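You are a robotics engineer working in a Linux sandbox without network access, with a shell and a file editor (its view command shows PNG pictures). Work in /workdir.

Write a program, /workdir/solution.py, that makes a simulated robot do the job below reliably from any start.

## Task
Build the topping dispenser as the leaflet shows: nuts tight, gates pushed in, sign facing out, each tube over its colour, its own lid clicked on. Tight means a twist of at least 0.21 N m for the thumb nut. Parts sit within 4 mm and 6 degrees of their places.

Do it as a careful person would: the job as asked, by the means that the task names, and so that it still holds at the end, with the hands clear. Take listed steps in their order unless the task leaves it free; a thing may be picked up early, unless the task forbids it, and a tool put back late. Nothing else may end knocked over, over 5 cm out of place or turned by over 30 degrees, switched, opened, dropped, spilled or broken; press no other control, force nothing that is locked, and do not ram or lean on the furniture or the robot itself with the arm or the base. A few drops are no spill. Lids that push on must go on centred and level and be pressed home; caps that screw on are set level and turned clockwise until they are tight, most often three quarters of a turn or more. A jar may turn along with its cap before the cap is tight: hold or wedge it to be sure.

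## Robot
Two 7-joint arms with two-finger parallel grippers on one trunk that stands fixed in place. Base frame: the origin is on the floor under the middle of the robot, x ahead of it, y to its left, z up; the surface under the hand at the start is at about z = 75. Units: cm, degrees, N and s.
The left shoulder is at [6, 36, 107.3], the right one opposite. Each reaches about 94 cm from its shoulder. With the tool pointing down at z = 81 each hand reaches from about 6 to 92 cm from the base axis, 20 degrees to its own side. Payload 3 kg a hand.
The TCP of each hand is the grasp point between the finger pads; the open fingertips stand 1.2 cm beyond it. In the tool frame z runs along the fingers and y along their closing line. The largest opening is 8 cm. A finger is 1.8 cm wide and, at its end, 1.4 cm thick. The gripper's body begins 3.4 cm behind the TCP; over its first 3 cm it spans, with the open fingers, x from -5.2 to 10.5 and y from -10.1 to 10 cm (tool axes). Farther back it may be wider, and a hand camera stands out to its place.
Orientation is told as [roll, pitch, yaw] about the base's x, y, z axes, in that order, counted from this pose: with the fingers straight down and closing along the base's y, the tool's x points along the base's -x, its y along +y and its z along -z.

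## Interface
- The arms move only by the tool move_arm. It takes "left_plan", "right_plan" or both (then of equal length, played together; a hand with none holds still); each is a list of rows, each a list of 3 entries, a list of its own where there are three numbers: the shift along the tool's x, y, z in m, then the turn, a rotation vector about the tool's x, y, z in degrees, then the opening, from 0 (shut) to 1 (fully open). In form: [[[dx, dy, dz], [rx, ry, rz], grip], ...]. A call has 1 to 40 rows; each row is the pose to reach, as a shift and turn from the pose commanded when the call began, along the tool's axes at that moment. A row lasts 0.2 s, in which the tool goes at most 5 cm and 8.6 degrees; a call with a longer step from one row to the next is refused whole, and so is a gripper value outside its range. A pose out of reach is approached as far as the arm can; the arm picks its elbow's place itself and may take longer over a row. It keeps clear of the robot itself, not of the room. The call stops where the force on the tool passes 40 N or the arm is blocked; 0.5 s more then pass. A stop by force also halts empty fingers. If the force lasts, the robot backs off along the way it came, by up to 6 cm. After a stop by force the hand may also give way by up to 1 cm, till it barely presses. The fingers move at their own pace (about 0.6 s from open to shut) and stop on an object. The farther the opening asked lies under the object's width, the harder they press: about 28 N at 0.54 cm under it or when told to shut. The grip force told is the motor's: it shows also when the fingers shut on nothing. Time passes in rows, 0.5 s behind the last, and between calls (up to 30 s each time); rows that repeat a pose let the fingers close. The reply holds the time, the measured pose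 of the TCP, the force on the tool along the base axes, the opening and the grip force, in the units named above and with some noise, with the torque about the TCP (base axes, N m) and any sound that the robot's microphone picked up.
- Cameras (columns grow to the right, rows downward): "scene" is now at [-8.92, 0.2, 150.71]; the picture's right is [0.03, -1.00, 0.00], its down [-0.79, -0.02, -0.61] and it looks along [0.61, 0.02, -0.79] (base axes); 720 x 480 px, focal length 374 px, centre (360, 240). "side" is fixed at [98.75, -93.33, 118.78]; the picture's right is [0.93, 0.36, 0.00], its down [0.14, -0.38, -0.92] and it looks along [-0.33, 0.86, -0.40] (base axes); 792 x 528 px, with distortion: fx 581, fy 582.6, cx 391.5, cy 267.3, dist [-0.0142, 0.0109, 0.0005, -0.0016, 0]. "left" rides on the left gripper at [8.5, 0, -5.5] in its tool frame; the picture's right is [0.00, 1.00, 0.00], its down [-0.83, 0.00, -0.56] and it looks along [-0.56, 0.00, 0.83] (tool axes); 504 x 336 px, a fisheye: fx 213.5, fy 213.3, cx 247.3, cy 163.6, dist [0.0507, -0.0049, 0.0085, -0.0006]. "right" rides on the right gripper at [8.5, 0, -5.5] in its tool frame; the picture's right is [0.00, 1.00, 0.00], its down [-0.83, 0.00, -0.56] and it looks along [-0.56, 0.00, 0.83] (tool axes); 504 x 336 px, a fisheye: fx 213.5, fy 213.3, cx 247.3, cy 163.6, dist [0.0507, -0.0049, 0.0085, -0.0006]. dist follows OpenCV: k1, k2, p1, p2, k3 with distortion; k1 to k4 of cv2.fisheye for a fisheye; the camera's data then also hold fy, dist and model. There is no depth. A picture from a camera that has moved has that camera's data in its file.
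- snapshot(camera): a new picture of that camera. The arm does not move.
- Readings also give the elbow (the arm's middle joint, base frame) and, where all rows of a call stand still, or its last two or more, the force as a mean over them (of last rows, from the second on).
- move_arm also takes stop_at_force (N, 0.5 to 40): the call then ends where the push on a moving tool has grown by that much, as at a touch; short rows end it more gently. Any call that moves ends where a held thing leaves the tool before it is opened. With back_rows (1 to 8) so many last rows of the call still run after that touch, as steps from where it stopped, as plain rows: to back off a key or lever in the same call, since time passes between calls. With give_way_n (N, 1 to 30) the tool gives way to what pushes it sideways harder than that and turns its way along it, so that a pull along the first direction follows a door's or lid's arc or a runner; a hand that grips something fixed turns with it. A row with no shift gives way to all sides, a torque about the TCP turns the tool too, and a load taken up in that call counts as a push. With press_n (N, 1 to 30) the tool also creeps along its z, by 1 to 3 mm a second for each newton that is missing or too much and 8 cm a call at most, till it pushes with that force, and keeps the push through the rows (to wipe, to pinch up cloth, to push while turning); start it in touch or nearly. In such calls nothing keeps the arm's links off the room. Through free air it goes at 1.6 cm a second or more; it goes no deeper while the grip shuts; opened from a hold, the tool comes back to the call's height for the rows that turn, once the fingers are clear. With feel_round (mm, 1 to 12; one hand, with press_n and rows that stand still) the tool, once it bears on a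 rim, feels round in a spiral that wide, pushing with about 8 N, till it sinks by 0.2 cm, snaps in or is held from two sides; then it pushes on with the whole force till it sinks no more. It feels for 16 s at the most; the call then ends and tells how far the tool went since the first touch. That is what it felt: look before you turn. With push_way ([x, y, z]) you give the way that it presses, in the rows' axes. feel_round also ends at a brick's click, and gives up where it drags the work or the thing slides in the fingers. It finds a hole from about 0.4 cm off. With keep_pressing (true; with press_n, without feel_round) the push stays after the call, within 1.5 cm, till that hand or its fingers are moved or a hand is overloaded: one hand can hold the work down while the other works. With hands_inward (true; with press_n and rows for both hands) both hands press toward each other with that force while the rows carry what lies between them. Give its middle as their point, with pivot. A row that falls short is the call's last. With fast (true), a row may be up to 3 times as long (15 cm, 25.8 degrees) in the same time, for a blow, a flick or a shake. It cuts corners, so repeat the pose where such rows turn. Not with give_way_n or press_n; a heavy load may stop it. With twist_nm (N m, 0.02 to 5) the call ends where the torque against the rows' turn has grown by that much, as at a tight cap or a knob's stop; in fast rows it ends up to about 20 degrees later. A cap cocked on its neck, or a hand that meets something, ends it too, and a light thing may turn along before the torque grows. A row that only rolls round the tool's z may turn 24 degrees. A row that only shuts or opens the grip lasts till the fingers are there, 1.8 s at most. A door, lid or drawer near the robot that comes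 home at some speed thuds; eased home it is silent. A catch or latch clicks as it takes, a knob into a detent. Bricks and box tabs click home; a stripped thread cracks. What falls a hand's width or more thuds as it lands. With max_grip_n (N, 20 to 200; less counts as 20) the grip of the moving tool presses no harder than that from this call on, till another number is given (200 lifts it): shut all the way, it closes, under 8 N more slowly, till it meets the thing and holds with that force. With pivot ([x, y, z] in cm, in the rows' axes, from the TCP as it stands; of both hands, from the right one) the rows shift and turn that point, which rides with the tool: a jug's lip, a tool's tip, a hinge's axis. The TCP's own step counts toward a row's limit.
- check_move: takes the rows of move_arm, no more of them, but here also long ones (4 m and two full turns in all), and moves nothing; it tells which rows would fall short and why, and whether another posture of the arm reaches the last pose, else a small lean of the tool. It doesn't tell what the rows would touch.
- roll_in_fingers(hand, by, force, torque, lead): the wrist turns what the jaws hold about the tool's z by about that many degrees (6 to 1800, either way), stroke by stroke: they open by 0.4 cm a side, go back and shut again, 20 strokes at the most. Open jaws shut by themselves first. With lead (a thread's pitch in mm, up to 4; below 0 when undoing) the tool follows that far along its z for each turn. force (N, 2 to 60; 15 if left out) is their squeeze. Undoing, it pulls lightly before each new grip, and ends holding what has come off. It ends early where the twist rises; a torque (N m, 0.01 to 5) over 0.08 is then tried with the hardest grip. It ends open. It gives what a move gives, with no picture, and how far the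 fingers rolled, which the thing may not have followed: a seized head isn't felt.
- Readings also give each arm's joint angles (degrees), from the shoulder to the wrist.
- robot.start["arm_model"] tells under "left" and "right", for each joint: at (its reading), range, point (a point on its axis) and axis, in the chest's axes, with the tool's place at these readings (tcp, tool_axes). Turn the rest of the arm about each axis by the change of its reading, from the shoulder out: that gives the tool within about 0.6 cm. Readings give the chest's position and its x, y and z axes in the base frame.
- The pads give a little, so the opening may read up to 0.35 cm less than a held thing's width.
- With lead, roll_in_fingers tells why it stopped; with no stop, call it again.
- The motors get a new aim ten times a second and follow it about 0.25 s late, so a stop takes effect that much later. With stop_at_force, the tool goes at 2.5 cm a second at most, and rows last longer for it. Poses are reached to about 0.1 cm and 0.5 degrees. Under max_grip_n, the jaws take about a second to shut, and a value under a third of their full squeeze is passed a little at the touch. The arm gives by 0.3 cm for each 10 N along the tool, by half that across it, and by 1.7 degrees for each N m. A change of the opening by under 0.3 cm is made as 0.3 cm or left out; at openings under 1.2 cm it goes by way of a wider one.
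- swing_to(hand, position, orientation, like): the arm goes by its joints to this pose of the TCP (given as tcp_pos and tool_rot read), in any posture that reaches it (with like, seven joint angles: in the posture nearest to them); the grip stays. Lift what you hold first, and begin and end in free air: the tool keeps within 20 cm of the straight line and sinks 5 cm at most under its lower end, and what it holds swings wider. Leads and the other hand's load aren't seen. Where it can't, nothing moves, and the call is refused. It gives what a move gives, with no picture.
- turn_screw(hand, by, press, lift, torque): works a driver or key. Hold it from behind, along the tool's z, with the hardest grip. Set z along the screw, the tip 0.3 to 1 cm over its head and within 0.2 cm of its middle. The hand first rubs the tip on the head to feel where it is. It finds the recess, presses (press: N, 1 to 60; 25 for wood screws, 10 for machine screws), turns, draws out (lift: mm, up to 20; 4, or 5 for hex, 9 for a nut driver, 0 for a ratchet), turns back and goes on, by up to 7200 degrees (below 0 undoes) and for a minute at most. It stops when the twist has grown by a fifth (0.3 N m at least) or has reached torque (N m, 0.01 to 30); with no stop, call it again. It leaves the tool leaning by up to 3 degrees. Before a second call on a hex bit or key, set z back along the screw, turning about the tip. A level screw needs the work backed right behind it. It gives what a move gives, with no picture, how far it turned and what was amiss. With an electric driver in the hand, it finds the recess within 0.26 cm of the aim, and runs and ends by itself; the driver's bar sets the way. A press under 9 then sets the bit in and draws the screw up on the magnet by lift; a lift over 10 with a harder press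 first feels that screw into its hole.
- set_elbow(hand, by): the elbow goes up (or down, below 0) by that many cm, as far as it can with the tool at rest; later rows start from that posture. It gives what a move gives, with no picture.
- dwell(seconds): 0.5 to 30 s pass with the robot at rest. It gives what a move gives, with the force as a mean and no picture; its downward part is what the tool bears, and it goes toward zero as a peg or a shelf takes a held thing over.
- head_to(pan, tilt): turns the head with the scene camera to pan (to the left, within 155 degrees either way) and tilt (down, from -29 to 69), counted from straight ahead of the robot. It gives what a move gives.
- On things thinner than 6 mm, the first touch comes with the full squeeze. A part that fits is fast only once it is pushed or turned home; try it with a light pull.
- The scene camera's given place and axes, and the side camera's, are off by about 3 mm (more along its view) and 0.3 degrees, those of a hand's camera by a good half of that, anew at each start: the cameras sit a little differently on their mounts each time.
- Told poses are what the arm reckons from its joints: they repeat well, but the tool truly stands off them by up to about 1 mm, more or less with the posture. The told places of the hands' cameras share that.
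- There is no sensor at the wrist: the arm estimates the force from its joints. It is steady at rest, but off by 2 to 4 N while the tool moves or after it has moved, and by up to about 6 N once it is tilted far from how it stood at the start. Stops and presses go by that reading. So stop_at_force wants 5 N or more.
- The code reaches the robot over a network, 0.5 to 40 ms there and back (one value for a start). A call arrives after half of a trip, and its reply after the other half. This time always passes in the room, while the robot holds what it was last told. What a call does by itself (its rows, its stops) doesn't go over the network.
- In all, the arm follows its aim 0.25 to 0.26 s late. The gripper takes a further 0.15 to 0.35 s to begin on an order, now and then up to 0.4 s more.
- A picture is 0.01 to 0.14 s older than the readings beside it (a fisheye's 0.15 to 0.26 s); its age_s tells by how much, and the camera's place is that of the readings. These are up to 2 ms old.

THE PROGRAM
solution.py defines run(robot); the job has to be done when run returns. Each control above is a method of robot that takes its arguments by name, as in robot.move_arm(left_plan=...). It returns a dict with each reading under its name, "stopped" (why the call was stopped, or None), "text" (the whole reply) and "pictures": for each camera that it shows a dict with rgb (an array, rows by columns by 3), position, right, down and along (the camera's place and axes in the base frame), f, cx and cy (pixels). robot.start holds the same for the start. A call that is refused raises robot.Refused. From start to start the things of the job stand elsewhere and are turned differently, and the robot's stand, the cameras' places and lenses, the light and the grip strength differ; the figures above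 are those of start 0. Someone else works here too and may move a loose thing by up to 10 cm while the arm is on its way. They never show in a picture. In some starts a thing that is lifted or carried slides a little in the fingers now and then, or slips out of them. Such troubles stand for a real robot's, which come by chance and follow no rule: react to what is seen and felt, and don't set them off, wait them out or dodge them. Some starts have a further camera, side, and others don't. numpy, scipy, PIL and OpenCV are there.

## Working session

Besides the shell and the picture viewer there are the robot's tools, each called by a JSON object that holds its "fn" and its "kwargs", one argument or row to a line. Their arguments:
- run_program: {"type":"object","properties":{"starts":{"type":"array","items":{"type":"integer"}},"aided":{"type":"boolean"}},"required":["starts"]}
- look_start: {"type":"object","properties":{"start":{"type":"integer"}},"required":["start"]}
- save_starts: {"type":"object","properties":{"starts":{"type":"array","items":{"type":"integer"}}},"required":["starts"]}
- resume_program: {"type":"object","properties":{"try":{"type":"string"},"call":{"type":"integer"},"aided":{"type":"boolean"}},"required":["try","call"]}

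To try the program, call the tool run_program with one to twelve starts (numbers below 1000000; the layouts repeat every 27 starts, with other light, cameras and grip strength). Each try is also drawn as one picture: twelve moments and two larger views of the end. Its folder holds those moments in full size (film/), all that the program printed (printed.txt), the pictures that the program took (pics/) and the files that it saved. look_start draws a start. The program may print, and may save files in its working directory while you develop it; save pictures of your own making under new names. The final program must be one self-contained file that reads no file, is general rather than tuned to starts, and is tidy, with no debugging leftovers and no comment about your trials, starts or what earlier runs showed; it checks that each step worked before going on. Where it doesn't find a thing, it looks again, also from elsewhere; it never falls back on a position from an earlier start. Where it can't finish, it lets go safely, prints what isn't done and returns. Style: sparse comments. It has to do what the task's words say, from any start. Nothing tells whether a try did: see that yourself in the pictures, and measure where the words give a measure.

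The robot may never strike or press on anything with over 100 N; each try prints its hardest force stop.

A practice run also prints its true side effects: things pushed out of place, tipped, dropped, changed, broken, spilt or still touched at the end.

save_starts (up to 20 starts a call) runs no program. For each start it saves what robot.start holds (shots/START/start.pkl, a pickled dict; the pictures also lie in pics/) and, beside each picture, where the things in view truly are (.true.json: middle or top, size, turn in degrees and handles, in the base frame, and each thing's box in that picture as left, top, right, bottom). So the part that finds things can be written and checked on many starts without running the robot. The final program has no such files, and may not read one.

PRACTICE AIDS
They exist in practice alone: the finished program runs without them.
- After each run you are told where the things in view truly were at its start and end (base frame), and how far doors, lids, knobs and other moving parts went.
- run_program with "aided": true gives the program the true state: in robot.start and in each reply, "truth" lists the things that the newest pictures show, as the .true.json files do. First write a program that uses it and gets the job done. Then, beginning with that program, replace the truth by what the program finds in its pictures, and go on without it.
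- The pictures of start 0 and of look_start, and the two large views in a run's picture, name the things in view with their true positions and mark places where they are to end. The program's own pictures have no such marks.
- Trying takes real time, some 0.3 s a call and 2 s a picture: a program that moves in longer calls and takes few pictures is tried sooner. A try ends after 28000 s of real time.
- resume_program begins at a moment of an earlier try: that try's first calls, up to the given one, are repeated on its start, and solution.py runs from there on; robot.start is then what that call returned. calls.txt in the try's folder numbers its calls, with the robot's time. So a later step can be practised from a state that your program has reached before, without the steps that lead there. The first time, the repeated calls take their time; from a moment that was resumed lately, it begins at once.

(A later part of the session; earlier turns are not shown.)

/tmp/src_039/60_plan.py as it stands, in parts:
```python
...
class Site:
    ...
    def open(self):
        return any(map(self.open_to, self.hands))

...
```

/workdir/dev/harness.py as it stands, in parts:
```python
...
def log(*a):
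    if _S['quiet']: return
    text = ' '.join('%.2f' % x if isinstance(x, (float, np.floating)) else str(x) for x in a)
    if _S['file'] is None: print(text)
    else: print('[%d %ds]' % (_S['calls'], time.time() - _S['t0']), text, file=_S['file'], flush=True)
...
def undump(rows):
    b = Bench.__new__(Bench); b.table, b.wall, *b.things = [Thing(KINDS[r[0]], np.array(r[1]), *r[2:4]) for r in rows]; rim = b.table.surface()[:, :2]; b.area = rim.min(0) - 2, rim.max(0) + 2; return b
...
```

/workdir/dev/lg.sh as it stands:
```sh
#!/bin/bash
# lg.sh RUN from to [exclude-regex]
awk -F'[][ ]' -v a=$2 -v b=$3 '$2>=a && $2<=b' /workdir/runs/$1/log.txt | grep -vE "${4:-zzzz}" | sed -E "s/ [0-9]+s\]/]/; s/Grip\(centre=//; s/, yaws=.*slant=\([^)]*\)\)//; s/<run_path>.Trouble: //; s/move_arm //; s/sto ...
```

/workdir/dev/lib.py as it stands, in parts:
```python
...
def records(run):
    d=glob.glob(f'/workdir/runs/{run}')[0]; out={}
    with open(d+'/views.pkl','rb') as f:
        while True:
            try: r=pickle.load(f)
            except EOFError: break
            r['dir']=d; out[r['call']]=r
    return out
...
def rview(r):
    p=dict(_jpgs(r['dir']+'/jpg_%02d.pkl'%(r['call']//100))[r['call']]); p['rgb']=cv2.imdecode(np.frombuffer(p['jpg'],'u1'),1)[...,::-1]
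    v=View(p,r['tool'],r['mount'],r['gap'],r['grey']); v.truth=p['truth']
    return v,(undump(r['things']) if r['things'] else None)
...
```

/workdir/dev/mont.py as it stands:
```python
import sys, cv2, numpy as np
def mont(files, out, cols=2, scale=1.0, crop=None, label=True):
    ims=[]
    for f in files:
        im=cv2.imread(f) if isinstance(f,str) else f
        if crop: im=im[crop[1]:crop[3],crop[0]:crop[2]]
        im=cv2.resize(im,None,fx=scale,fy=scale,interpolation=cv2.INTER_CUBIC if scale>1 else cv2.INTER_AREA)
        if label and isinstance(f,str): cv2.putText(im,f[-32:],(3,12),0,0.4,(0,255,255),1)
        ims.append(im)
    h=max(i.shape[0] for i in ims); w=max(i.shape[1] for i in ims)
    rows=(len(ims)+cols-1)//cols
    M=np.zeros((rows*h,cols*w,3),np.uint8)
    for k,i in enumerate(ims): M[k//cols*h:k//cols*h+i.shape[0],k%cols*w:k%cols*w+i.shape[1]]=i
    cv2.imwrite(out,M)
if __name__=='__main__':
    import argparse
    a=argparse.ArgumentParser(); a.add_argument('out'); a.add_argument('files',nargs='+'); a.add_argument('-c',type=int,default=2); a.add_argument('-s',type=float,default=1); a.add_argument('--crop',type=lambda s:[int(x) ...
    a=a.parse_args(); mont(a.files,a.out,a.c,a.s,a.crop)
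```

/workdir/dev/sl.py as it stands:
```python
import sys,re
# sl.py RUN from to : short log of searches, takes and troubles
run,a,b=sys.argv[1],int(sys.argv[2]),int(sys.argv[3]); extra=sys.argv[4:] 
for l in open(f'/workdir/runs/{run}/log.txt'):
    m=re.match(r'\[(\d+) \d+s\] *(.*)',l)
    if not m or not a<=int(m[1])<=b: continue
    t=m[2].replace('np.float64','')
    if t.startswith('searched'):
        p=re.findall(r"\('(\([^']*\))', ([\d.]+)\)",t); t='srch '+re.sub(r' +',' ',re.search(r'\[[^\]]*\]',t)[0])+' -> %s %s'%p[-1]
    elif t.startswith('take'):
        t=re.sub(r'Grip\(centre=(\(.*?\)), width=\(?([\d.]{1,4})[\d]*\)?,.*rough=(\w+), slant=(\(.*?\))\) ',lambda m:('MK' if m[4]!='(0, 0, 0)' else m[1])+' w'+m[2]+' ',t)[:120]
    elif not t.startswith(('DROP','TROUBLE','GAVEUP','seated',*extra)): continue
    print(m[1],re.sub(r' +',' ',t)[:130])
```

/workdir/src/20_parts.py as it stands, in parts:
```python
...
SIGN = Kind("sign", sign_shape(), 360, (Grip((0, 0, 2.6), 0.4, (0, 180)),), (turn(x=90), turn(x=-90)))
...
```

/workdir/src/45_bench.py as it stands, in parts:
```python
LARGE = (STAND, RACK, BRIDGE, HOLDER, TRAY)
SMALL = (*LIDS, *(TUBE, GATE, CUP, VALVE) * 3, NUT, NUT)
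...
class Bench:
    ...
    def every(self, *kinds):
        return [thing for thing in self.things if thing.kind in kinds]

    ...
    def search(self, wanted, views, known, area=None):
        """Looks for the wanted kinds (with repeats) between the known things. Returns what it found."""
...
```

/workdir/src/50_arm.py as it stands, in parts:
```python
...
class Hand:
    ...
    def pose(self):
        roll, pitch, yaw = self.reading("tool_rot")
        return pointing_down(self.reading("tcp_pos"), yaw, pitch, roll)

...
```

View /tmp/m.png

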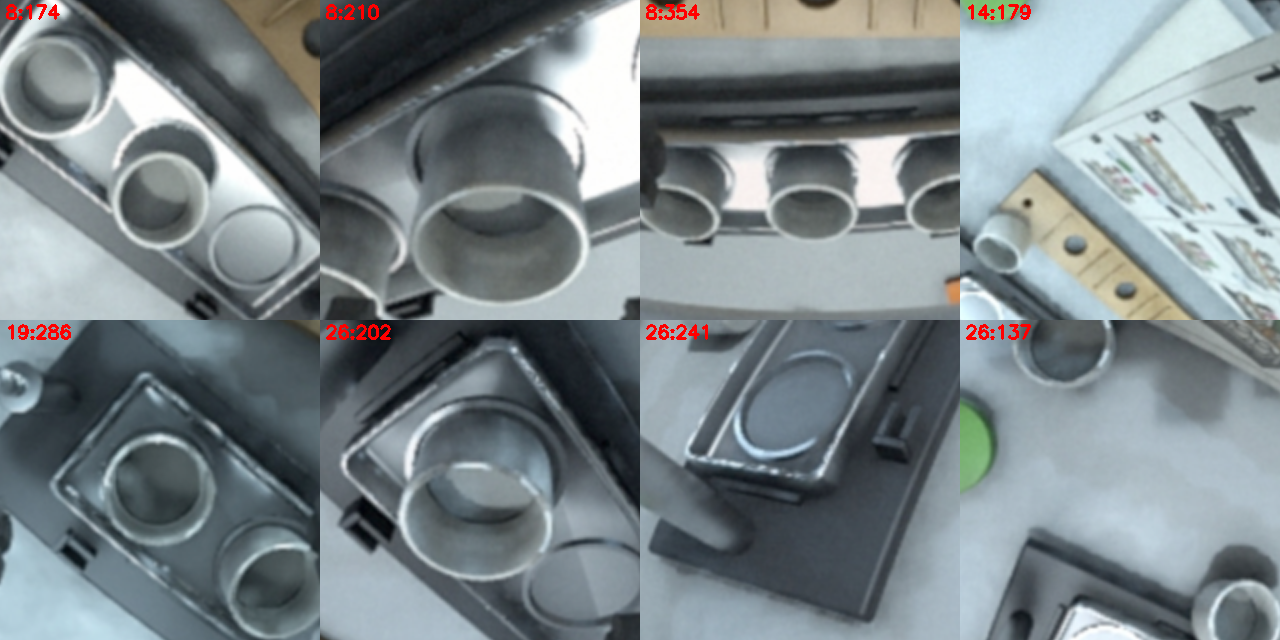

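```bash
cd /workdir && W=230 dev/lg.sh 040_start8 403 407 "refit|hold" ; W=230 dev/lg.sh 040_start8 424 426 "refit|hold"; echo; W=230 dev/lg.sh 040_start0 1362 1376 "hold"; W=230 dev/lg.sh 040_start0 1392 1394 "hold"; grep -E "^ *(359|360)[ .:]" runs/040_start8/calls.txt | cut -c1-600; grep -n "def settle_at" -A22 src/50_arm.py; grep -n "def move" -A12 src/50_arm.py;  python dev/mv.py 8:356:49.7,7.5 8:395-401:53,7 8:403-405:53,7 0:1366-1372:43,-24 n=1
```

```text
[406] {max_grip_n: 200} left [53.4, 6.78, 80.05] F [-0.2, 1.5, 2.7] gap 6.19 stops so far: 1, the hardest at 40 N
[407] {} left [53.53, 6.68, 78.73] F [-1.7, 1.2, 2.7] gap 6.19 stops so far: 2, the hardest at 40 N | stopped in row 1 (left hand): the force on the tool passed its limit at 40 N (the readings are from after the stop); the command
[407] TROUBLE a move was stopped: stopped in row 1 (left hand): the force on the tool passed its limit at 40 N (the readings are from after the stop); the commanded pose is now the measured one
[425] {max_grip_n: 200} left [53.48, 6.32, 79.99] F [0.8, 2.5, 1.6] gap 6.19 stops so far: 2, the hardest at 40 N
[426] {} left [53.47, 6.3, 79.11] F [-1.9, 0.4, 3.1] gap 6.19 stops so far: 3, the hardest at 61 N | stopped in row 1 (left hand): the force on the tool passed its limit at 61 N (the readings are from after the stop); the commande
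[426] TROUBLE a move was stopped: stopped in row 1 (left hand): the force on the tool passed its limit at 61 N (the readings are from after the stop); the commanded pose is now the measured one

[1363] refit green lid (43.61 -23.98 75.00|-0.0 t0.0) [0.04 0.2 0. 0. 0. 0. ] 0.17
[1370] tilted (44.77 -22.33 76.87|60.4 t166.0) 0.40
[1370] searched green lid [ 43.57 -24.17 75.69] [((45.08 -22.55 75.00|-0.0 t0.0), 0.57), ((45.09 -22.49 76.37|-0.0 t180.0), 0.37), ((44.13 -23.96 77.79|106.8 t90.0), 0.22), ((43.80 -23.58 75.00|-0.0 t0.0), 0.2), ((43.80 -23.58 75.
[1370] take green lid (45.08 -22.55 75.00|-0.0 t0.0) right (0, 0, 1.7), width=5.6 lean 10 2.24
[1372] refit green lid (45.07 -22.55 75.00|-0.0 t0.0) [-0.01 -0. 0. 0. 0. -0. ] 0.60
[1374] refit green lid (45.46 -22.40 75.00|-0.0 t0.0) [0.39 0.15 0. 0. 0. 0. ] 0.66
[1376] {} right [45.25, -22.51, 79.56] F [0.1, 2.3, 0.3] gap 7.21 stops so far: 1, the hardest at 57 N | stopped in row 1 (right hand): the force on the tool passed its limit at 57 N (the readings are from after the stop); the com
[1376] TROUBLE a move was stopped: stopped in row 1 (right hand): the force on the tool passed its limit at 57 N (the readings are from after the stop); the commanded pose is now the measured one
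[1392] refit green lid (45.46 -22.38 75.00|-0.0 t0.0) [ 0.01 -0.04 0. 0. 0. -0. ] 0.68
[1393] {max_grip_n: 200} right [45.46, -22.36, 79.91] F [1.8, 1.2, -1.2] gap 7.21 stops so far: 1, the hardest at 57 N
[1394] {} right [45.52, -22.37, 79.57] F [0.3, 1.0, 1.8] gap 7.21 stops so far: 2, the hardest at 81 N | stopped in row 1 (right hand): the force on the tool passed its limit at 81 N (the readings are from after the stop); the com
[1394] TROUBLE a move was stopped: stopped in row 1 (right hand): the force on the tool passed its limit at 81 N (the readings are from after the stop); the commanded pose is now the measured one
359 820.4 s move_arm
360 821.7 s move_arm
324:    def settle_at(self, hand, goal, points=((0, 0, 0),), way=UP):
325-        """Moves to a pose, and again till some points in the tool frame are on their lines along the way."""
326-        for tolerance in (0.05, 0.05, 0.06, 0.07, 0.08, 0.1):
327-            self.move(hand, goal)
328-            error = np.linalg.norm(np.cross(apply(hand.pose, points) - apply(goal, points), way), axis=1).max()
329-            if error < tolerance:
330-                break
331-        if tolerance > 0.07: log("   settle", tolerance, error)  #DEV
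332-
333-    def set_jaws(self, hand, opening, squeeze=FIRM):
334-        hand.opening = min(opening, FULLY_OPEN)
335-        self.play({hand: [hand.pose] * 3}, max_grip_n=squeeze)
336-
337-    def carry(self, team, path, **options):
338-        return self.play({hand: [pose @ offset for pose in path] for hand, offset in team.items()}, **options)
339-
340-    def look(self, hand):
341-        time.sleep(PICTURE_AGE)
342-        picture = self.call("snapshot", camera=hand.name)["pictures"][hand.name]
343-        view = View(picture, hand.pose, hand.mount, hand.gap, hand.grey)
344-        view.carried = [(hand.load.kind.shape, hand.load.pose)] if hand.load else []
345-        return view
346-
321:    def move(self, hand, goal, step=2.5, **options):
322-        return self.play({hand: between(hand.pose, goal, step, 7)}, **options)
323-
324-    def settle_at(self, hand, goal, points=((0, 0, 0),), way=UP):
325-        """Moves to a pose, and again till some points in the tool frame are on their lines along the way."""
326-        for tolerance in (0.05, 0.05, 0.06, 0.07, 0.08, 0.1):
327-            self.move(hand, goal)
328-            error = np.linalg.norm(np.cross(apply(hand.pose, points) - apply(goal, points), way), axis=1).max()
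329-            if error < tolerance:
330-                break
331-        if tolerance > 0.07: log("   settle", tolerance, error)  #DEV
332-
333-    def set_jaws(self, hand, opening, squeeze=FIRM):
```

View /tmp/m.png

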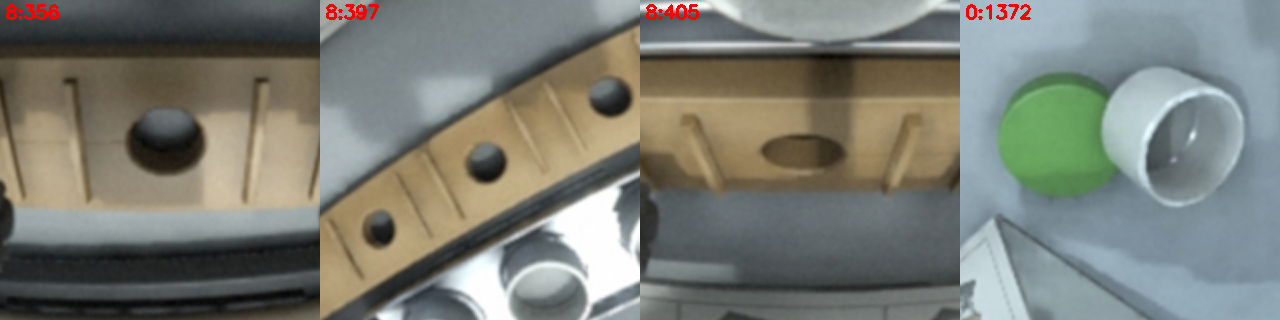

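```bash
cd /workdir && for x in "1 570 680" "6 486 536" "11 372 483" "14 584 636" "19 664 763" "3 574 604"; do set -- $x; echo "== $1"; python dev/sl.py 040_start$1 $2 $3 STEP| grep -v slipped; done
```

```text
== 1
570 DROP thumb nut 1 (76.40 27.66 80.75|143.6 t0.1)
589 srch [72.38 20.96 77.07] -> (69.82 15.07 78.42|-109.0 t89.9) 0.5
589 take thumb nut (86.03 29.48 75.00|0.0 t0.0) left (0, 0, 1.95) w2.95 lean 10 1.83
612 seated [-0.12 -0.22 0.57 0.05 -0.04 0. ] 0.62
649 STEP 8 thumb nut
649 take thumb nut (69.82 15.07 78.42|-109.0 t89.9) left MK w3.05 lean 30 9.15
679 srch [69.07 15.82 77.78] -> (66.09 15.99 77.31|74.5 t86.8) 0.56
679 TROUBLE there is no way to take the thumb nut
== 6
486 DROP thumb nut 3 (71.96 13.41 84.51|114.8 t0.3)
506 srch [67.57 6.1 77.67] -> (64.72 4.02 78.77|0.0 t180.0) 0.44
506 take thumb nut (75.32 34.59 75.00|0.0 t0.0) left (0, 0, 1.95) w2.95 lean 10 1.67
535 srch [75.96 10.27 75.89] -> (72.51 14.25 76.43|155.4 t90.0) 0.48
535 TROUBLE there is no way to take the thumb nut
== 11
372 DROP thumb nut 8 (76.75 7.30 84.13|109.5 t0.0)
395 srch [71.95 -0.4 75.89] -> (66.27 -4.26 77.26|89.9 t87.6) 0.51
395 take thumb nut (78.29 11.68 75.00|0.0 t0.0) left (0, 0, 1.95) w2.95 lean 0 1.54
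418 seated [-0.02 -0.01 0.59 0.37 -0. -0. ] 0.62
460 STEP 8 thumb nut
460 TROUBLE there is no way to take the thumb nut
482 srch [67.15 -4.26 77.29] -> (66.25 -4.58 77.26|88.9 t87.6) 0.48
482 TROUBLE there is no way to take the thumb nut
== 14
584 DROP thumb nut 9 (57.54 25.92 90.50|71.7 t0.0)
607 srch [62.67 19.69 87.25] -> (58.86 15.51 78.03|-94.1 t90.0) 0.47
607 TROUBLE there is no way to take the thumb nut
622 srch [57.98 15.58 78.03] -> (55.05 18.60 76.43|82.9 t90.0) 0.43
622 take thumb nut (55.05 18.60 76.43|82.9 t90.0) right (-0.3, 0, 0.1) w2.95 lean 15 9.78
636 TROUBLE the fingers didn't shut well on the thumb nut
636 GAVEUP the fingers didn't shut well on the thumb nut
== 19
664 DROP thumb nut 0 (69.08 32.40 84.50|75.2 t0.2)
680 srch [67.05 24.31 86.2 ] -> (62.01 21.33 78.77|-0.0 t180.0) 0.44
680 take thumb nut (78.75 2.68 75.24|141.2 t9.3) left (0, 0, 1.95) w2.95 lean 7 2.30
706 seated [ 0.05 -0.16 0.61 -0.35 -0.27 -0. ] 0.63
747 STEP 8 thumb nut
747 TROUBLE there is no way to take the thumb nut
762 srch [62.01 21.33 77.88] -> (60.27 18.34 78.03|-98.6 t90.0) 0.49
762 TROUBLE there is no way to take the thumb nut
== 3
574 DROP thumb nut 5 (67.26 29.56 87.51|55.8 t0.2)
593 srch [65.63 25.98 86.99] -> (67.15 29.60 75.00|0.0 t0.0) 0.53
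593 take thumb nut (67.15 29.60 75.00|0.0 t0.0) left (0, 0, 1.6) w2.95 lean 20 11.09
603 TROUBLE the fingers met something over the thumb nut
```

```bash
cd /workdir && for x in "1 776 1004" "3 728 815" "14 648 689" "26 592 688" "11 902 927" "14 973 1074" "1 1438 1458" "26 956 987" "16 282 309" "17 219 267"; do set -- $x; echo "== $1"; python dev/sl.py 040_start$1 $2 $3 | grep -v slipped; done;  python dev/mv.py 3:594-600:67,29.6 3:815-834:44,35.5 14:670-706:75,19 26:690-708:47,5 11:915-924:72.9,10.2 14:1060-1072:79.5,21.6 26:975-985:47,-16 16:300-307:49,8
```

```text
== 1
776 DROP valve body 10 (70.84 43.41 80.41|-124.4 t0.1)
796 srch [74.31 39.3 80.15] -> (70.78 46.92 75.61|-101.8 t43.4) 0.68
796 take valve body (89.32 39.72 80.50|66.2 t180.0) left (0, 0, 2.3) w4.8 lean 30 11.03
814 take valve body (78.30 8.24 78.34|0.0 t103.0) right (0, 0, 5.72) w4.1 lean 51 15.40
818 take valve body (78.36 9.46 78.34|-0.3 t103.0) right (0, 0, 5.72) w4.1 lean 51 15.57
829 TROUBLE the fingers didn't shut well on the valve body
848 srch [78.32 6.8 77.73] -> (78.30 8.99 77.50|-0.0 t90.0) 0.71
848 take valve body (78.30 8.99 77.50|-0.0 t90.0) right (0, 0, 5.72) w4.1 lean 30 15.37
869 take valve body (77.30 5.24 75.00|0.0 t0.0) left (0, 0, 3.7) w5.0 lean 0 -2.05
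892 seated [-0.01 -0.12 -0.05 -0.45 0.44 0.18] 0.66
892 take valve body (94.84 33.21 75.00|24.4 t0.0) left (0, 0, 5.72) w4.1 lean 38 13.46
907 DROP valve body 2 (91.96 30.76 77.26|-176.1 t0.6)
929 srch [89.1 28.16 77.76] -> (95.51 31.85 77.39|-142.0 t89.2) 0.66
929 take valve body (70.78 46.92 75.61|-101.8 t43.4) left (0, 0, 3.7) w4.8 lean 18 2.54
939 TROUBLE the fingers didn't shut well on the valve body
958 srch [69.23 47.85 77.61] -> (70.60 45.34 75.85|109.9 t56.0) 0.6
958 take valve body (70.60 45.34 75.85|109.9 t56.0) left (0, 0, 5.72) w4.1 lean 28 6.75
978 take valve body (80.32 26.24 75.00|30.0 t0.0) left (0, 0, 3.7) w5.0 lean 0 -1.97
1003 seated [ 0.05 -0.02 -0.01 -0.31 0.11 -0.04] 0.66
1003 TROUBLE there is no way to take the valve body
== 3
728 DROP valve body 5 (48.39 34.51 82.63|-4.3 t0.4)
748 srch [54.72 29.65 80.31] -> (56.87 22.72 77.40|-82.5 t90.0) 0.71
748 take valve body (81.82 23.14 75.85|-7.0 t56.0) left (0, 0, 5.72) w4.1 lean 37 6.11
769 seated [ 0.11 -0.03 -0.04 -0.07 -0.51 -0.09] 0.65
769 take valve body (56.87 22.72 77.40|-82.5 t90.0) left (0, 0, 5.72) w4.1 lean 0 7.05
790 take valve body (78.81 13.88 75.87|0.0 t56.0) right (0, 0, 5.72) w4.1 lean 37 8.02
814 seated [ 0.12 0.04 -0.07 0.32 -0.31 0.74] 0.70
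814 TROUBLE there is no way to take the valve body
== 14
648 DROP valve body 6 (77.41 15.95 81.47|107.0 t0.1)
667 srch [71.47 6.64 77.76] -> (63.44 13.01 79.49|86.5 t67.7) 0.52
667 take valve body (58.72 48.45 75.65|-86.8 t0.0) left (0, 0, 5.72) w4.1 lean 10 1.34
688 seated [ 0.14 -0.02 -0.03 -0.38 -0.72 -0.55] 0.65
688 TROUBLE there is no way to take the valve body
== 26
592 DROP valve body 9 (61.20 -0.53 90.51|86.8 t0.0)
611 srch [ 62.6 -10.1 85.95] -> (63.31 -8.56 83.47|-0.7 t164.0) 0.75
611 take valve body (86.78 38.30 75.00|95.8 t0.0) left (0, 0, 5.72) w4.1 lean 10 2.03
623 srch [86.83 38.31 77.75] -> (94.27 36.44 75.85|-70.6 t56.0) 0.67
623 take valve body (94.27 36.44 75.85|-70.6 t56.0) left (0, 0, 5.72) w4.1 lean 37 6.64
647 seated [ 0.14 -0.02 -0.11 -0.65 -0.26 -0.66] 0.70
647 take valve body (73.00 21.81 77.40|-77.0 t90.0) left (0, 0, 3.7) w4.8 lean 0 2.25
664 take valve body (79.17 16.08 75.87|180.0 t56.0) left (0, 0, 5.72) w4.1 lean 36 5.49
687 seated [ 0.11 0.02 -0.06 -0.17 -0.19 0. ] 0.72
687 TROUBLE there is no way to take the valve body
== 11
902 DROP slide gate 7 (72.14 11.72 89.22|87.9 t0.0)
918 srch [69.91 11.99 78.86] -> (72.74 10.29 75.00|89.8 t0.0) 0.59
918 take slide gate (72.74 10.29 75.00|89.8 t0.0) left (0, -3.4, 2.0) w2.8 lean 0 2.70
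926 TROUBLE the fingers met something over the slide gate
== 14
973 DROP slide gate 8 (78.09 28.88 87.73|87.5 t0.1)
989 srch [73.94 19.67 76.28] -> (72.21 15.39 75.00|5.2 t0.0) 0.0
995 srch [78.62 31.7 76.39] -> (78.54 30.46 76.39|84.9 t90.0) 0.5
995 take slide gate (78.54 30.46 76.39|84.9 t90.0) left (-0.5, -2.52, 2.4) w1.35 lean 30 8.33
1011 take slide gate (73.43 38.24 76.39|-120.0 t90.0) left (0, -2.52, 2.4) w1.35 lean 0 10.70
1028 TROUBLE something is in the way under the slide gate
1043 take slide gate (79.16 20.23 76.39|0.0 t90.0) left (0, -2.52, 2.4) w1.35 lean 0 11.38
1061 take slide gate (79.16 20.23 75.00|-90.0 t0.0) left (0, -3.4, 2.0) w2.8 lean 0 2.26
1066 take slide gate (79.16 19.82 75.00|-81.7 t0.0) left (0, -3.4, 2.0) w2.8 lean 0 2.24
1073 TROUBLE the fingers met something over the slide gate
== 1
1438 DROP brown lid 7 (54.06 -2.35 99.88|68.2 t0.0)
1457 srch [59.16 1.58 96.23] -> (56.63 -2.01 79.39|62.5 t90.0) 0.42
1457 TROUBLE there is no way to take the brown lid
== 26
956 DROP tube 8 (59.20 -8.07 93.05|88.0 t0.1)
973 srch [ 62.7 -10.01 91.73] -> (69.55 -3.44 79.45|-93.1 t90.0) 0.31
979 srch [ 47.45 -15.57 77.45] -> (51.92 -15.15 77.45|-84.4 t90.0) 0.54
979 take tube (51.92 -15.15 77.45|-84.4 t90.0) right (0, 0, 4.6) w5.0 lean 15 6.43
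986 TROUBLE the fingers met something over the tube
== 16
282 DROP bridge 1 (54.26 7.86 84.52|88.7 t0.3)
301 srch [60.67 7.09 84.98] -> (49.00 8.06 75.00|86.2 t0.0) 0.63
301 take bridge (49.00 8.06 75.00|86.2 t0.0) left (0, 0, 2.7) w5.54 lean 20 5.85
308 TROUBLE the fingers met something over the bridge
== 17
219 DROP cup 3 (61.48 26.23 77.51|-15.0 t0.2)
238 srch [70.34 33.32 76.59] -> (74.66 27.91 78.15|0.0 t180.0) 0.29
244 srch [59.56 24.14 76.58] -> (59.55 24.11 75.00|0.0 t0.0) 0.63
244 take cup (59.55 24.11 75.00|0.0 t0.0) left (0, 0, 2.95) w4.9 lean 0 0.45
267 TROUBLE a move was stopped: stopped in row 13 (left hand): the held thing left the tool; the commanded pose is now the measured on
267 GAVEUP a move was stopped: stopped in row 13 (left hand): the held thing left the tool; the commanded pose is now the measured one
```

View /tmp/m.png

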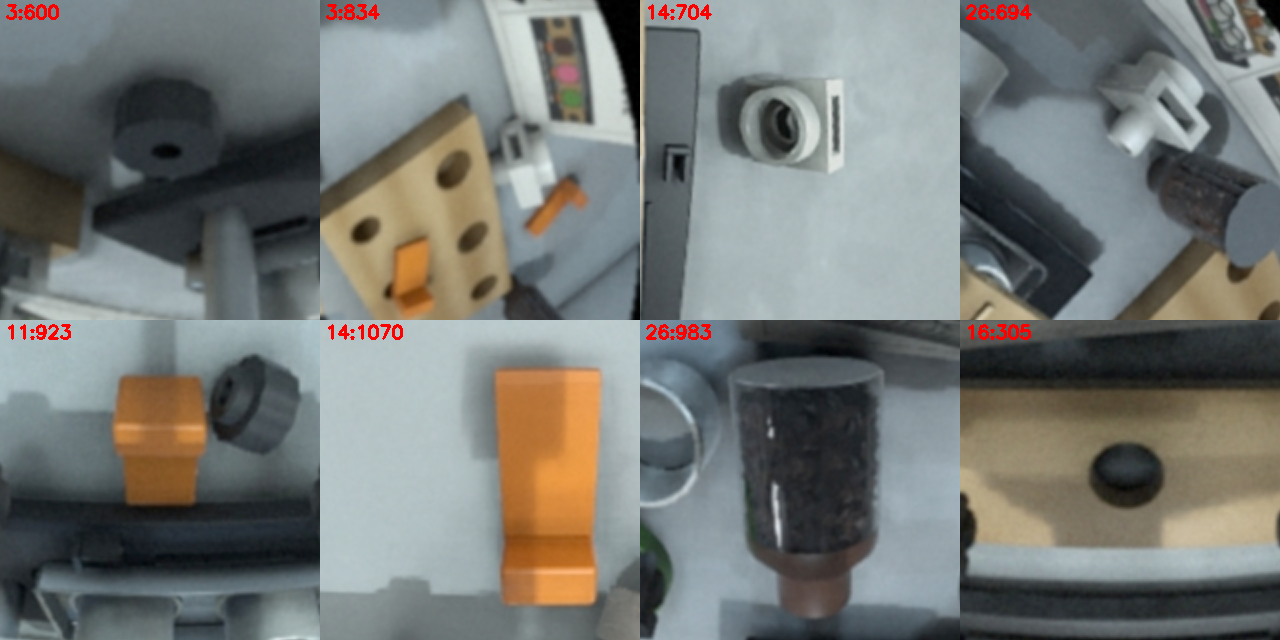

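```bash
cd /workdir && for x in "6 1490 1670" "14 1399 1470" "16 423 538" "17 47 80" "17 1385 1425" "26 1165 1201" "0 1490 1520" "1 1657 1690" "3 1315 1400" "11 1310 1340" "19 1714 1745"; do set -- $x; echo "== $1"; python dev/sl.py 040_start$1 $2 $3 "refit sign " labels| grep -v "DROPx"; done;  python dev/mv.py 6:1507-1530:50,-27 6:1560-1585:50,-27 14:1400-1425:57,-25 14:1455-1468:57,-20 16:425-450:58,-26 17:1415-1424:58,30 26:1190-1200:55,-25 16:500-536:55,-20 r=90
```

```text
== 6
1493 refit sign holder (62.46 -25.74 75.00|96.0 t0.0) [-0.01 -0. 0. 0. 0. 0.06] 0.41
1495 refit sign holder (62.45 -25.71 75.00|96.0 t0.0) [-0.01 0.03 0. 0. 0. 0.02] 0.42
1506 TROUBLE the sign holder has slipped
1523 srch [ 62.49 -25.83 75.78] -> (62.50 -25.79 75.00|96.1 t0.1) 0.5
1546 refit sign holder (62.51 -25.83 75.00|96.1 t0.1) [ 0.01 -0.04 0. -0. -0. 0.06] 0.50
1546 labels [(0.0), (-0.47825508861277743)]
1546 refit sign (62.53 -25.96 75.60|96.1 t0.1) [ 0.01 -0.17 0. -0. 0. 0.02] 0.45
1546 take sign holder (62.51 -25.83 75.00|96.1 t0.1) right (0, 0, 1.95) w1.9 lean 10 1.91
1550 refit sign holder (62.48 -25.78 75.00|96.1 t0.1) [-0.03 0.04 0. -0. -0. -0. ] 0.43
1552 refit sign holder (62.52 -25.78 75.00|96.0 t0.1) [ 0.05 0. 0. 0. 0. -0.12] 0.41
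1559 DROP sign holder 2 (51.89 -27.24 77.75|97.6 t0.0)
1560 TROUBLE the sign holder has slipped
1577 srch [ 48.42 -27.77 75.83] -> (52.63 -27.06 75.00|93.9 t0.0) 0.32
1577 srch [ 53.23 -26.85 76.6 ] -> (53.23 -26.99 75.00|93.7 t0.0) 0.39
1583 srch [ 56.8 -50.02 76.6 ] -> (53.24 -26.99 75.00|93.8 t0.0) 0.41
1583 srch [ 52.87 -50.01 76.6 ] -> (53.24 -26.99 75.00|93.8 t0.0) 0.41
1613 srch [34.4 67.44 76.6 ] -> (53.23 -27.01 75.00|93.7 t0.0) 0.42
1638 refit sign holder (53.21 -26.97 75.00|93.5 t0.0) [-0.02 0.03 0. 0. 0. -0.21] 0.43
1638 labels [(0.0), (-0.10837424016601332)]
1638 refit sign (53.11 -27.15 75.60|93.7 t0.0) [-0.12 -0.05 0. 0. -0. 0.18] 0.16
1638 take sign holder (53.21 -26.97 75.00|93.5 t0.0) right (0, 0, 1.95) w1.9 lean 10 2.07
1640 refit sign holder (53.17 -27.04 75.00|93.8 t0.0) [-0.04 -0.07 0. 0. 0. 0.31] 0.45
1642 refit sign holder (53.20 -27.00 75.00|93.7 t0.0) [ 0.02 0.04 0. 0. 0. -0.15] 0.44
1663 refit sign holder (48.45 -27.69 75.00|98.5 t0.0) [0.08 0.04 0. 0. 0. 0.5 ] 0.46
1663 labels [(0.0), (-0.22772225004872332)]
1663 refit sign (48.29 -27.72 75.60|96.4 t0.0) [-0.19 0.1 0. -0. 0. -2.12] 0.25
1669 refit sign (48.29 -27.72 75.60|96.4 t0.0) [-0. -0. 0. 0. 0. 0.] 0.05
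1669 TROUBLE the sign isn't where it was
== 14
1399 DROP sign holder 0 (57.11 -24.70 77.27|85.5 t0.2)
1400 TROUBLE the sign holder has slipped
1418 srch [ 46.83 -27.74 75.78] -> (55.09 -25.32 75.00|75.8 t0.0) 0.58
1440 refit sign holder (55.28 -24.59 75.00|75.8 t0.0) [0.19 0.73 0. 0. 0. 0.01] 0.56
1440 labels [(-0.005478361245313362), (-0.5081900838705738)]
1440 refit sign (55.29 -24.67 75.60|75.9 t0.0) [-0.02 -0.08 0. 0. 0. 0. ] 0.50
1440 take sign holder (55.28 -24.59 75.00|75.8 t0.0) right (0, 0, 1.95) w1.9 lean 10 1.74
1442 refit sign holder (55.30 -24.57 75.00|75.9 t0.0) [0.01 0.02 0. 0. 0. 0.02] 0.43
1444 refit sign holder (55.32 -24.48 75.00|75.8 t0.0) [ 0.03 0.09 0. 0. 0. -0.07] 0.47
1463 refit sign holder (46.86 -27.79 75.00|89.8 t0.0) [-0. -0.06 0. 0. 0. -0.17] 0.60
1463 labels [(0.0), (-0.4408473074924585)]
1463 refit sign (46.90 -27.97 75.60|89.8 t0.0) [ 0. -0.1 0. 0. -0. -0.01] 0.54
1468 refit sign (46.90 -27.97 75.60|89.8 t0.0) [ 0. -0. 0. 0. 0. 0.] 0.41
1469 TROUBLE the fingers met something beside the sign
== 16
423 DROP sign holder 1 (59.24 -26.49 79.79|90.7 t0.2)
424 TROUBLE the sign holder has slipped
443 srch [ 50.43 -28.79 75.8 ] -> (60.81 -22.53 75.00|-86.1 t0.0) 0.33
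449 srch [ 60.22 -22.55 76.6 ] -> (60.81 -22.51 75.00|-86.1 t0.0) 0.36
449 srch [ 64.57 -22.23 76.6 ] -> (60.81 -22.51 75.00|-86.1 t0.0) 0.36
455 srch [ 50.17 -50.48 76.6 ] -> (60.81 -22.50 75.00|-86.1 t0.0) 0.36
485 srch [39.34 67.43 76.6 ] -> (60.83 -22.49 75.00|-86.2 t0.0) 0.37
509 refit sign holder (60.79 -22.51 75.00|-86.2 t0.0) [-0.04 -0.01 0. 0. 0. -0.03] 0.39
509 labels [(-0.1446092275719518), (0.0)]
509 refit sign (60.69 -22.47 75.60|94.0 t0.0) [-0.13 0.03 0. 0. -0. 0.09] 0.21
509 take sign holder (60.79 -22.51 75.00|93.8 t0.0) right (0, 0, 1.95) w1.9 lean 10 1.69
511 refit sign holder (60.78 -22.49 75.00|94.2 t0.0) [-0.01 0.02 0. 0. 0. 0.39] 0.42
513 refit sign holder (60.87 -22.47 75.00|93.8 t0.0) [ 0.08 0.02 0. 0. 0. -0.4 ] 0.40
532 refit sign holder (46.86 -26.54 75.00|89.4 t0.0) [-0.01 0.05 0. 0. 0. -0.64] 0.45
532 labels [(0.0), (-0.08800809746231267)]
532 refit sign (46.81 -26.49 75.60|89.6 t0.0) [-0.07 0.05 0. 0. 0. 0.11] 0.18
537 refit sign (46.88 -26.54 75.60|89.5 t0.0) [0. 0. 0. 0. 0. 0.] 0.04
537 TROUBLE the sign isn't where it was
== 17
47 DROP sign holder 0 (58.60 30.41 77.13|56.0 t0.2)
48 TROUBLE the sign holder has slipped
66 srch [59.54 34.61 75.79] -> (57.81 29.26 75.00|-117.8 t0.0) 0.45
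66 take sign holder (57.81 29.26 75.00|-117.8 t0.0) left (0, 0, 1.95) w1.9 lean 0 0.97
68 refit sign holder (57.87 29.32 75.00|-117.9 t0.0) [ 0.06 0.06 0. 0. 0. -0.07] 0.38
70 refit sign holder (57.88 29.27 75.00|-117.9 t0.0) [ 0.01 -0.05 0. 0. 0. -0.05] 0.45
== 17
1393 seated [ 0.06 0.06 0.11 0.19 -0.58 -0. ] 0.62
1424 refit sign holder (61.19 41.70 75.00|0.1 t0.0) [ 0.05 -0.01 0. 0. 0. 0.1 ] 0.50
1424 labels [(0.4868124835167402), (-0.3480755838813464)]
1424 refit sign (61.30 41.69 75.60|0.1 t0.0) [ 0.15 -0. 0. -0. 0. -0.03] 0.40
1424 TROUBLE there is no way to take the sign holder
== 26
1172 seated [-0.19 -0.04 0.05 0.37 -0.18 -0. ] 0.65
1200 refit sign holder (65.72 -32.53 75.00|121.4 t0.0) [-0.05 -0.08 0. 0. 0. 0.01] 0.55
1200 labels [(-0.009048478497871267), (-0.5216961760267889)]
1200 refit sign (65.73 -32.52 75.60|121.5 t0.0) [-0.01 -0.01 0. 0. 0. 0. ] 0.49
1200 TROUBLE there is no way to take the sign holder
== 0
1490 DROP sign holder 1 (52.42 -34.06 77.51|99.4 t0.1)
1491 TROUBLE the sign holder has slipped
1506 srch [ 45.33 -36.02 75.79] -> (53.76 -33.67 75.14|111.3 t0.5) 0.64
== 1
1657 DROP sign holder 2 (52.64 -23.23 77.51|80.1 t0.1)
1658 TROUBLE the sign holder has slipped
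1675 srch [ 42.72 -27.71 75.82] -> (52.69 -22.37 74.92|71.9 t1.4) 0.65
== 3
1315 DROP sign holder 3 (50.34 -19.73 78.93|96.5 t0.2)
1316 TROUBLE the sign holder has slipped
1333 srch [ 43.52 -21.97 75.79] -> (53.14 -21.71 75.00|97.6 t0.0) 0.38
1339 srch [ 53.9 -22.6 76.6] -> (53.70 -21.58 75.00|102.6 t0.0) 0.51
1362 refit sign holder (53.66 -21.40 75.00|102.6 t0.0) [-0.04 0.18 0. 0. 0. -0.01] 0.51
1362 labels [(0.0), (-0.18391372143122758)]
1362 refit sign (53.67 -21.35 75.60|102.4 t0.0) [-0. -0.01 0. -0. 0. -0.02] 0.38
1362 take sign holder (53.66 -21.40 75.00|102.6 t0.0) right (0, 0, 1.95) w1.9 lean 10 1.83
1364 refit sign holder (53.53 -21.01 75.00|102.2 t0.0) [-0.13 0.39 0. 0. 0. -0.44] 0.42
1366 refit sign holder (53.41 -20.73 75.00|102.3 t0.0) [-0.12 0.29 0. 0. 0. 0.07] 0.45
1375 TROUBLE the sign holder has slipped
1393 srch [ 43.55 -22.1 75.8 ] -> (46.06 -21.06 75.00|91.4 t0.0) 0.59
== 11
1310 DROP sign holder 3 (54.93 -28.22 77.67|99.1 t0.0)
1311 TROUBLE the sign holder has slipped
1328 srch [ 48.45 -28.17 75.84] -> (55.53 -27.86 74.87|106.8 t0.5) 0.61
== 19
1714 DROP sign holder 3 (48.37 -24.74 78.00|98.0 t0.0)
1715 TROUBLE the sign holder has slipped
1732 srch [ 48.36 -24.75 75.8 ] -> (49.25 -24.31 75.00|97.1 t0.0) 0.6
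```

View /tmp/m.png

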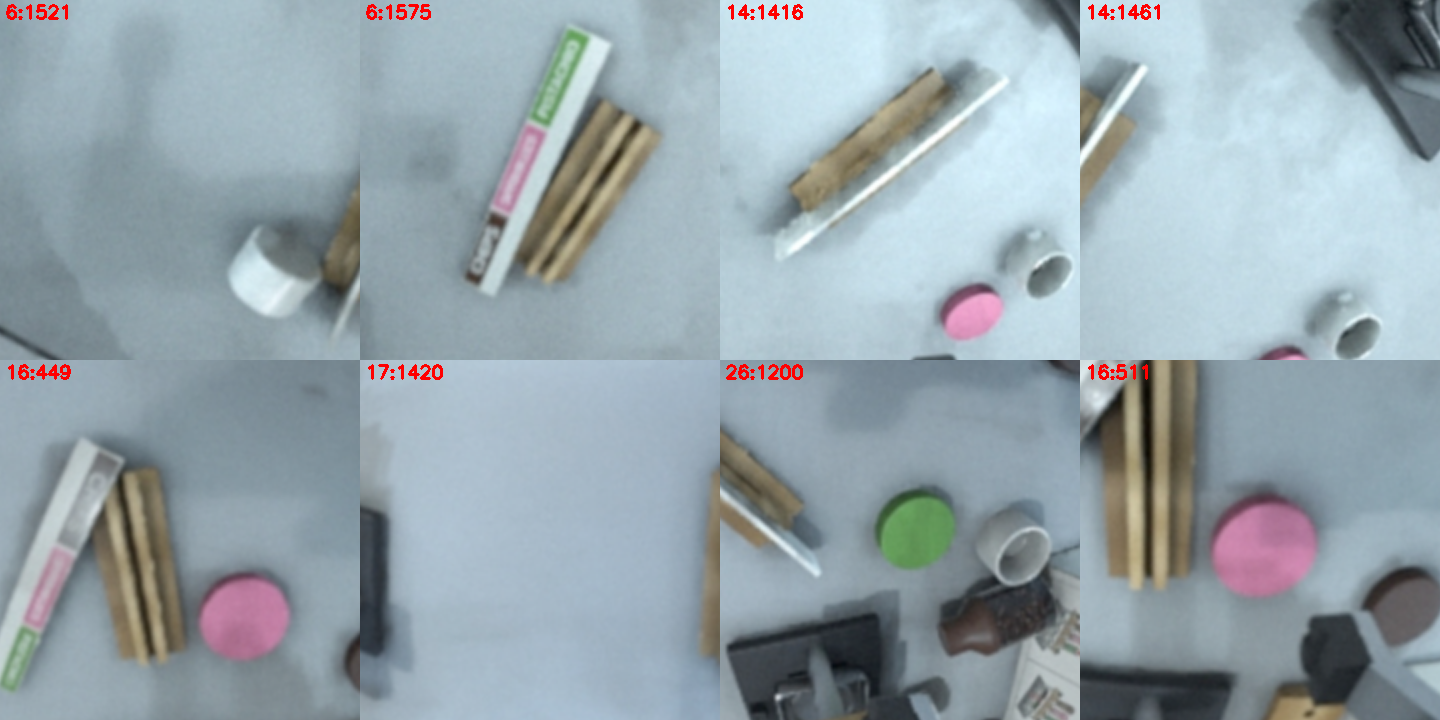

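```bash
cd /workdir && cat dev/harness.py | head -60; cat > dev/ds.py <<'E'
exec(open('/workdir/dev/lib.py').read())
import re
KINDS={k.name:k for k in (*SMALL,*LARGE,SIGN)}
def events(runs):
    out=[]
    for d in sorted(sum([glob.glob(f'/workdir/runs/{r}_start*') for r in runs],[])):
        run=d.split('/')[-1]; cur=None
        for l in open(d+'/log.txt'):
            m=re.match(r'\[(\d+) \d+s\] *(.*)',l)
            if not m: continue
            c,t=int(m[1]),m[2]
            if t.startswith('searched'):
                name=re.match(r'searched (.*?) \[',t)[1]; place=np.array(re.search(r'\[([^\]]*)\]',t)[1].split(),float); p,s=re.findall(r"\('\(([^']*)\)', ([\d.]+)\)",t)[-1]
                if cur is None or cur['name']!=name or cur['score']>0.425: cur=dict(run=run,name=name,first=c,place=place,slip=slip); out.append(cur); slip=False
                cur.update(last=c,pos=np.array(p.split('|')[0].split(),float),tilt=float(p.split('t')[-1]),score=float(s))
            elif t.startswith(('take','TROUBLE','STEP')): cur=None; slip='slipped' in t or 'left the tool' in t
    return out
_R={}
def setup(e):
    if e['run'] not in _R: _R.clear(); _R[e['run']]=records(e['run'])
    R=_R[e['run']]; calls=[k for k in R if e['first']-5<=k<=e['last']]; vb=[rview(R[k]) for k in calls]
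    after=min([k for k in R if k>e['last']] or [e['last']]); b=undump(R[after]['things'])
    thing=min(b.every(KINDS[e['name']]),key=lambda t:np.linalg.norm(t.pose[:3,3]-e['pos']))
    return [v for v,_ in vb],b,thing
if __name__=='__main__':
    E=events(['037','039','040']); print(len(E),sum(e['slip'] for e in E))
    for e in E:
        if e['slip'] and e['score']<0.57: print(e['run'],e['first'],e['name'],e['pos'],e['tilt'],e['score'])
E
python dev/ds.py
```

```text
# ---- practice harness
import sys, time, pickle, traceback
cv2.setNumThreads(1)
np.set_printoptions(suppress=True, linewidth=200, precision=2)
KINDS = {k.name: k for k in list(globals().values()) + LIDS if isinstance(k, Kind)}
_S = dict(file=None, t0=time.time(), calls=0, pics=0, quiet=False)
def log(*a):
    if _S['quiet']: return
    text = ' '.join('%.2f' % x if isinstance(x, (float, np.floating)) else str(x) for x in a)
    if _S['file'] is None: print(text)
    else: print('[%d %ds]' % (_S['calls'], time.time() - _S['t0']), text, file=_S['file'], flush=True)
def P(pose): return '(%.2f %.2f %.2f|%.1f t%.1f)' % (*pose[:3, 3], yaw_of(pose), tilt_of(pose))
def dump(bench):
    if _S['file']:
        pickle.dump([(t.kind.name, t.pose, t.score, t.flavour) for t in [bench.table, bench.wall] + bench.things], open('bench_%04d.pkl' % _S['calls'], 'wb'))
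def undump(rows):
    b = Bench.__new__(Bench); b.table, b.wall, *b.things = [Thing(KINDS[r[0]], np.array(r[1]), *r[2:4]) for r in rows]; rim = b.table.surface()[:, :2]; b.area = rim.min(0) - 2, rim.max(0) + 2; return b
def overlay(v, things, s=2, box=None, gamma=.8):
    im = cv2.resize(np.clip(255 * (v.rgb[..., ::-1] / 255) ** gamma, 0, 255).astype('u1'), None, fx=s, fy=s, interpolation=cv2.INTER_CUBIC)
    v = copy.copy(v); v.carried = []
    for t in things:
        m = Matches(v, t.kind.shape, t.pose, 4, [(u.kind.shape, u.pose) for u in things if u is not t])
        tr = m.trust() / m.weight
        for p, w in zip(m.pixels, tr): cv2.circle(im, tuple(np.round((p + .5) * s - .5).astype(int).tolist()), 1 if s > 1 else 0, (0, 255, 0) if w > .4 else (0, 0, 255), -1)
    return im if box is None else im[box[1] * s:box[3] * s, box[0] * s:box[2] * s]
_call, _look = Rig.call, Rig.look
def _flush(rig):
    last = _S.pop('view', None)
    if last and _S['file']:
        n, v, hand, gap = last
        with open('views.pkl', 'ab') as f:
            pickle.dump(dict(call=n, pic=_S['pics'], hand=hand.name, tool=v.tool, mount=inverse(v.tool) @ v.pose, gap=gap, grey=v.grey,
                things=[(t.kind.name, t.pose, t.score, t.flavour) for t in [rig.bench.table, rig.bench.wall] + rig.bench.things] if rig.bench else None), f)
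def _logged(self, control, **a):
    _flush(self)
    r = _call(self, control, **a); _S['calls'] += 1
    if control == 'snapshot' and _S['file']:
        p = r['pictures'][a['camera']]; p = dict({k: p[k] for k in ('f', 'fy', 'cx', 'cy', 'dist')}, jpg=cv2.imencode('.jpg', np.asarray(p['rgb'])[..., ::-1], [cv2.IMWRITE_JPEG_QUALITY, 96, cv2.IMWRITE_JPEG_SAMPLING_FACTOR, cv2.IMWRITE_JPEG_SAMPLING_FACTOR_444])[1].tobytes(), truth=r.get('truth'))
        with open('jpg_%02d.pkl' % (_S['calls'] // 100), 'ab') as f: pickle.dump((_S['calls'], p), f)
    extra = [l for l in r['text'].split('\n') if l and not l.startswith(('left_', 'right_', 'chest', 'head', 'clock'))]
    opts = {k: v for k, v in a.items() if not k.endswith('_plan')}
    if control != 'snapshot' and (r['stopped'] or opts):
        h = a.get('hand') or ('left' if 'left_plan' in a else 'right')
        log('   ', control, {k: np.round(v, 2).tolist() if isinstance(v, (list, float)) else v for k, v in opts.items()}, h, self.reply[h + '_tcp_pos'], 'F', self.reply[h + '_contact_force'], 'T', self.reply[h + '_ft_torque'], 'gap', self.reply[h + '_finger_gap'], ' | '.join(extra)[:400])
    elif any('sound' in l.lower() or 'heard' in l.lower() for l in extra): log('   ', control, ' | '.join(extra)[:300])
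    return r
def _looked(self, hand):
    v = _look(self, hand); _S['rig'] = self; _S['pics'] += 1; _S['view'] = (_S['calls'], v, hand, hand.gap); return v
Rig.call, Rig.look = _logged, _looked
_run = run
def run(robot):
    _S['file'] = open('log.txt', 'w'); _S['t0'] = time.time(); _S['calls'] = _S['pics'] = 0
    st = globals().get('RESUME')
    if st:
        _S['calls'] = st['calls']; fake = dict(right=[1, 0, 0], down=[0, 1, 0], along=[0, 0, 1], position=[0, 0, 0])
        robot.start.update(pictures=dict(left=fake, right=fake), arm_model=dict(left=st['hands'][0][3], right=st['hands'][1][3]))
    try: (globals().get('practice') or _run)(robot)
    except Exception: log(traceback.format_exc()); print(traceback.format_exc()[-250:])
362 175
037_start118 66 crumb tray [ 82.54 -13.88  75.  ] 0.0 0.52
039_start122 1058 sign holder [ 60.48 -23.81  75.01] 0.2 0.56
039_start124 381 valve body [59.36  8.6  80.34] 103.0 0.5
039_start125 152 stand [58.82 -0.86 75.  ] 0.0 0.56
039_start125 178 stand [56.41  2.82 75.  ] 0.0 0.55
039_start127 702 tube [56.09 -0.73 75.  ] 0.0 0.36
040_start0 312 cup [58.37 -0.41 79.75] 180.0 0.44
040_start0 498 thumb nut [82.3  19.28 76.77] 180.0 0.51
040_start1 177 cup [62.68 -0.51 79.05] 90.0 0.42
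040_start1 589 thumb nut [69.82 15.07 78.42] 89.9 0.5
040_start1 679 thumb nut [66.09 15.99 77.31] 86.8 0.56
040_start1 1333 tube [68.54 60.59 77.45] 90.0 0.49
040_start1 1457 brown lid [56.63 -2.01 79.39] 90.0 0.42
040_start11 207 cup [63.27  3.88 76.79] 0.3 0.53
040_start11 395 thumb nut [66.27 -4.26 77.26] 87.6 0.51
040_start11 1122 tube [60.55 24.58 77.75] 0.0 0.55
040_start14 177 cup [39.12 -1.82 78.65] 180.0 0.52
040_start14 214 cup [62.4  -4.32 80.41] 144.1 0.48
040_start14 533 tube [55.88 37.45 77.75] 0.0 0.44
040_start14 607 thumb nut [58.86 15.51 78.03] 90.0 0.47
040_start14 667 valve body [63.44 13.01 79.49] 67.7 0.52
040_start14 989 slide gate [78.54 30.46 76.39] 90.0 0.5
040_start14 1152 tube [38.07 10.71 77.95] 90.0 0.44
040_start16 443 sign holder [ 60.83 -22.49  75.  ] 0.0 0.37
040_start17 66 sign holder [57.81 29.26 75.  ] 0.0 0.45
040_start17 299 stand [58.55 -0.29 75.  ] 0.0 0.54
040_start17 1205 tube [ 50.44 -24.97  75.  ] 0.0 0.48
040_start19 176 cup [60.02  1.58 80.15] 180.0 0.44
040_start19 680 thumb nut [62.01 21.33 78.77] 180.0 0.44
040_start19 1224 slide gate [79.95 22.89 75.  ] 0.0 0.55
040_start19 1360 tube [48.71 22.26 75.  ] 0.0 0.5
040_start19 1421 brown lid [ 58.19 -22.01  77.61] 71.3 0.48
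040_start26 141 cup [ 62.94 -10.57  77.2 ] 32.8 0.49
040_start26 395 thumb nut [73.94 24.36 76.76] 56.1 0.46
040_start26 973 tube [ 51.92 -15.15  77.45] 90.0 0.54
040_start26 1088 tube [31.55 35.63 75.  ] 0.0 0.51
040_start3 217 cup [60.82  3.41 78.57] 81.2 0.51
040_start3 450 thumb nut [74.29 17.35 74.48] 4.4 0.55
040_start3 593 thumb nut [67.15 29.6  75.  ] 0.0 0.53
040_start3 1059 tube [69.58 35.79 77.45] 90.0 0.46
040_start3 1333 sign holder [ 53.7  -21.58  75.  ] 0.0 0.51
040_start6 176 cup [63.1  13.2  79.75] 180.0 0.42
040_start6 506 thumb nut [64.72  4.02 78.77] 180.0 0.44
040_start6 535 thumb nut [72.51 14.25 76.43] 90.0 0.48
040_start6 998 slide gate [43.7  17.42 75.  ] 0.0 0.51
040_start6 1236 tube [76.69 38.53 75.  ] 0.0 0.54
040_start6 1523 sign holder [ 62.5  -25.79  75.  ] 0.1 0.5
040_start6 1577 sign holder [ 53.23 -27.01  75.  ] 0.0 0.42
040_start8 180 cup [61.67  6.34 76.4 ] 0.2 0.46
040_start9 319 cup [44.43 14.   79.1 ] 83.3 0.51
040_start9 1109 tube [ 52.48 -70.24  77.45] 90.0 0.56
040_start9 1139 tube [ 51.48 -39.45  77.45] 90.0 0.55
```

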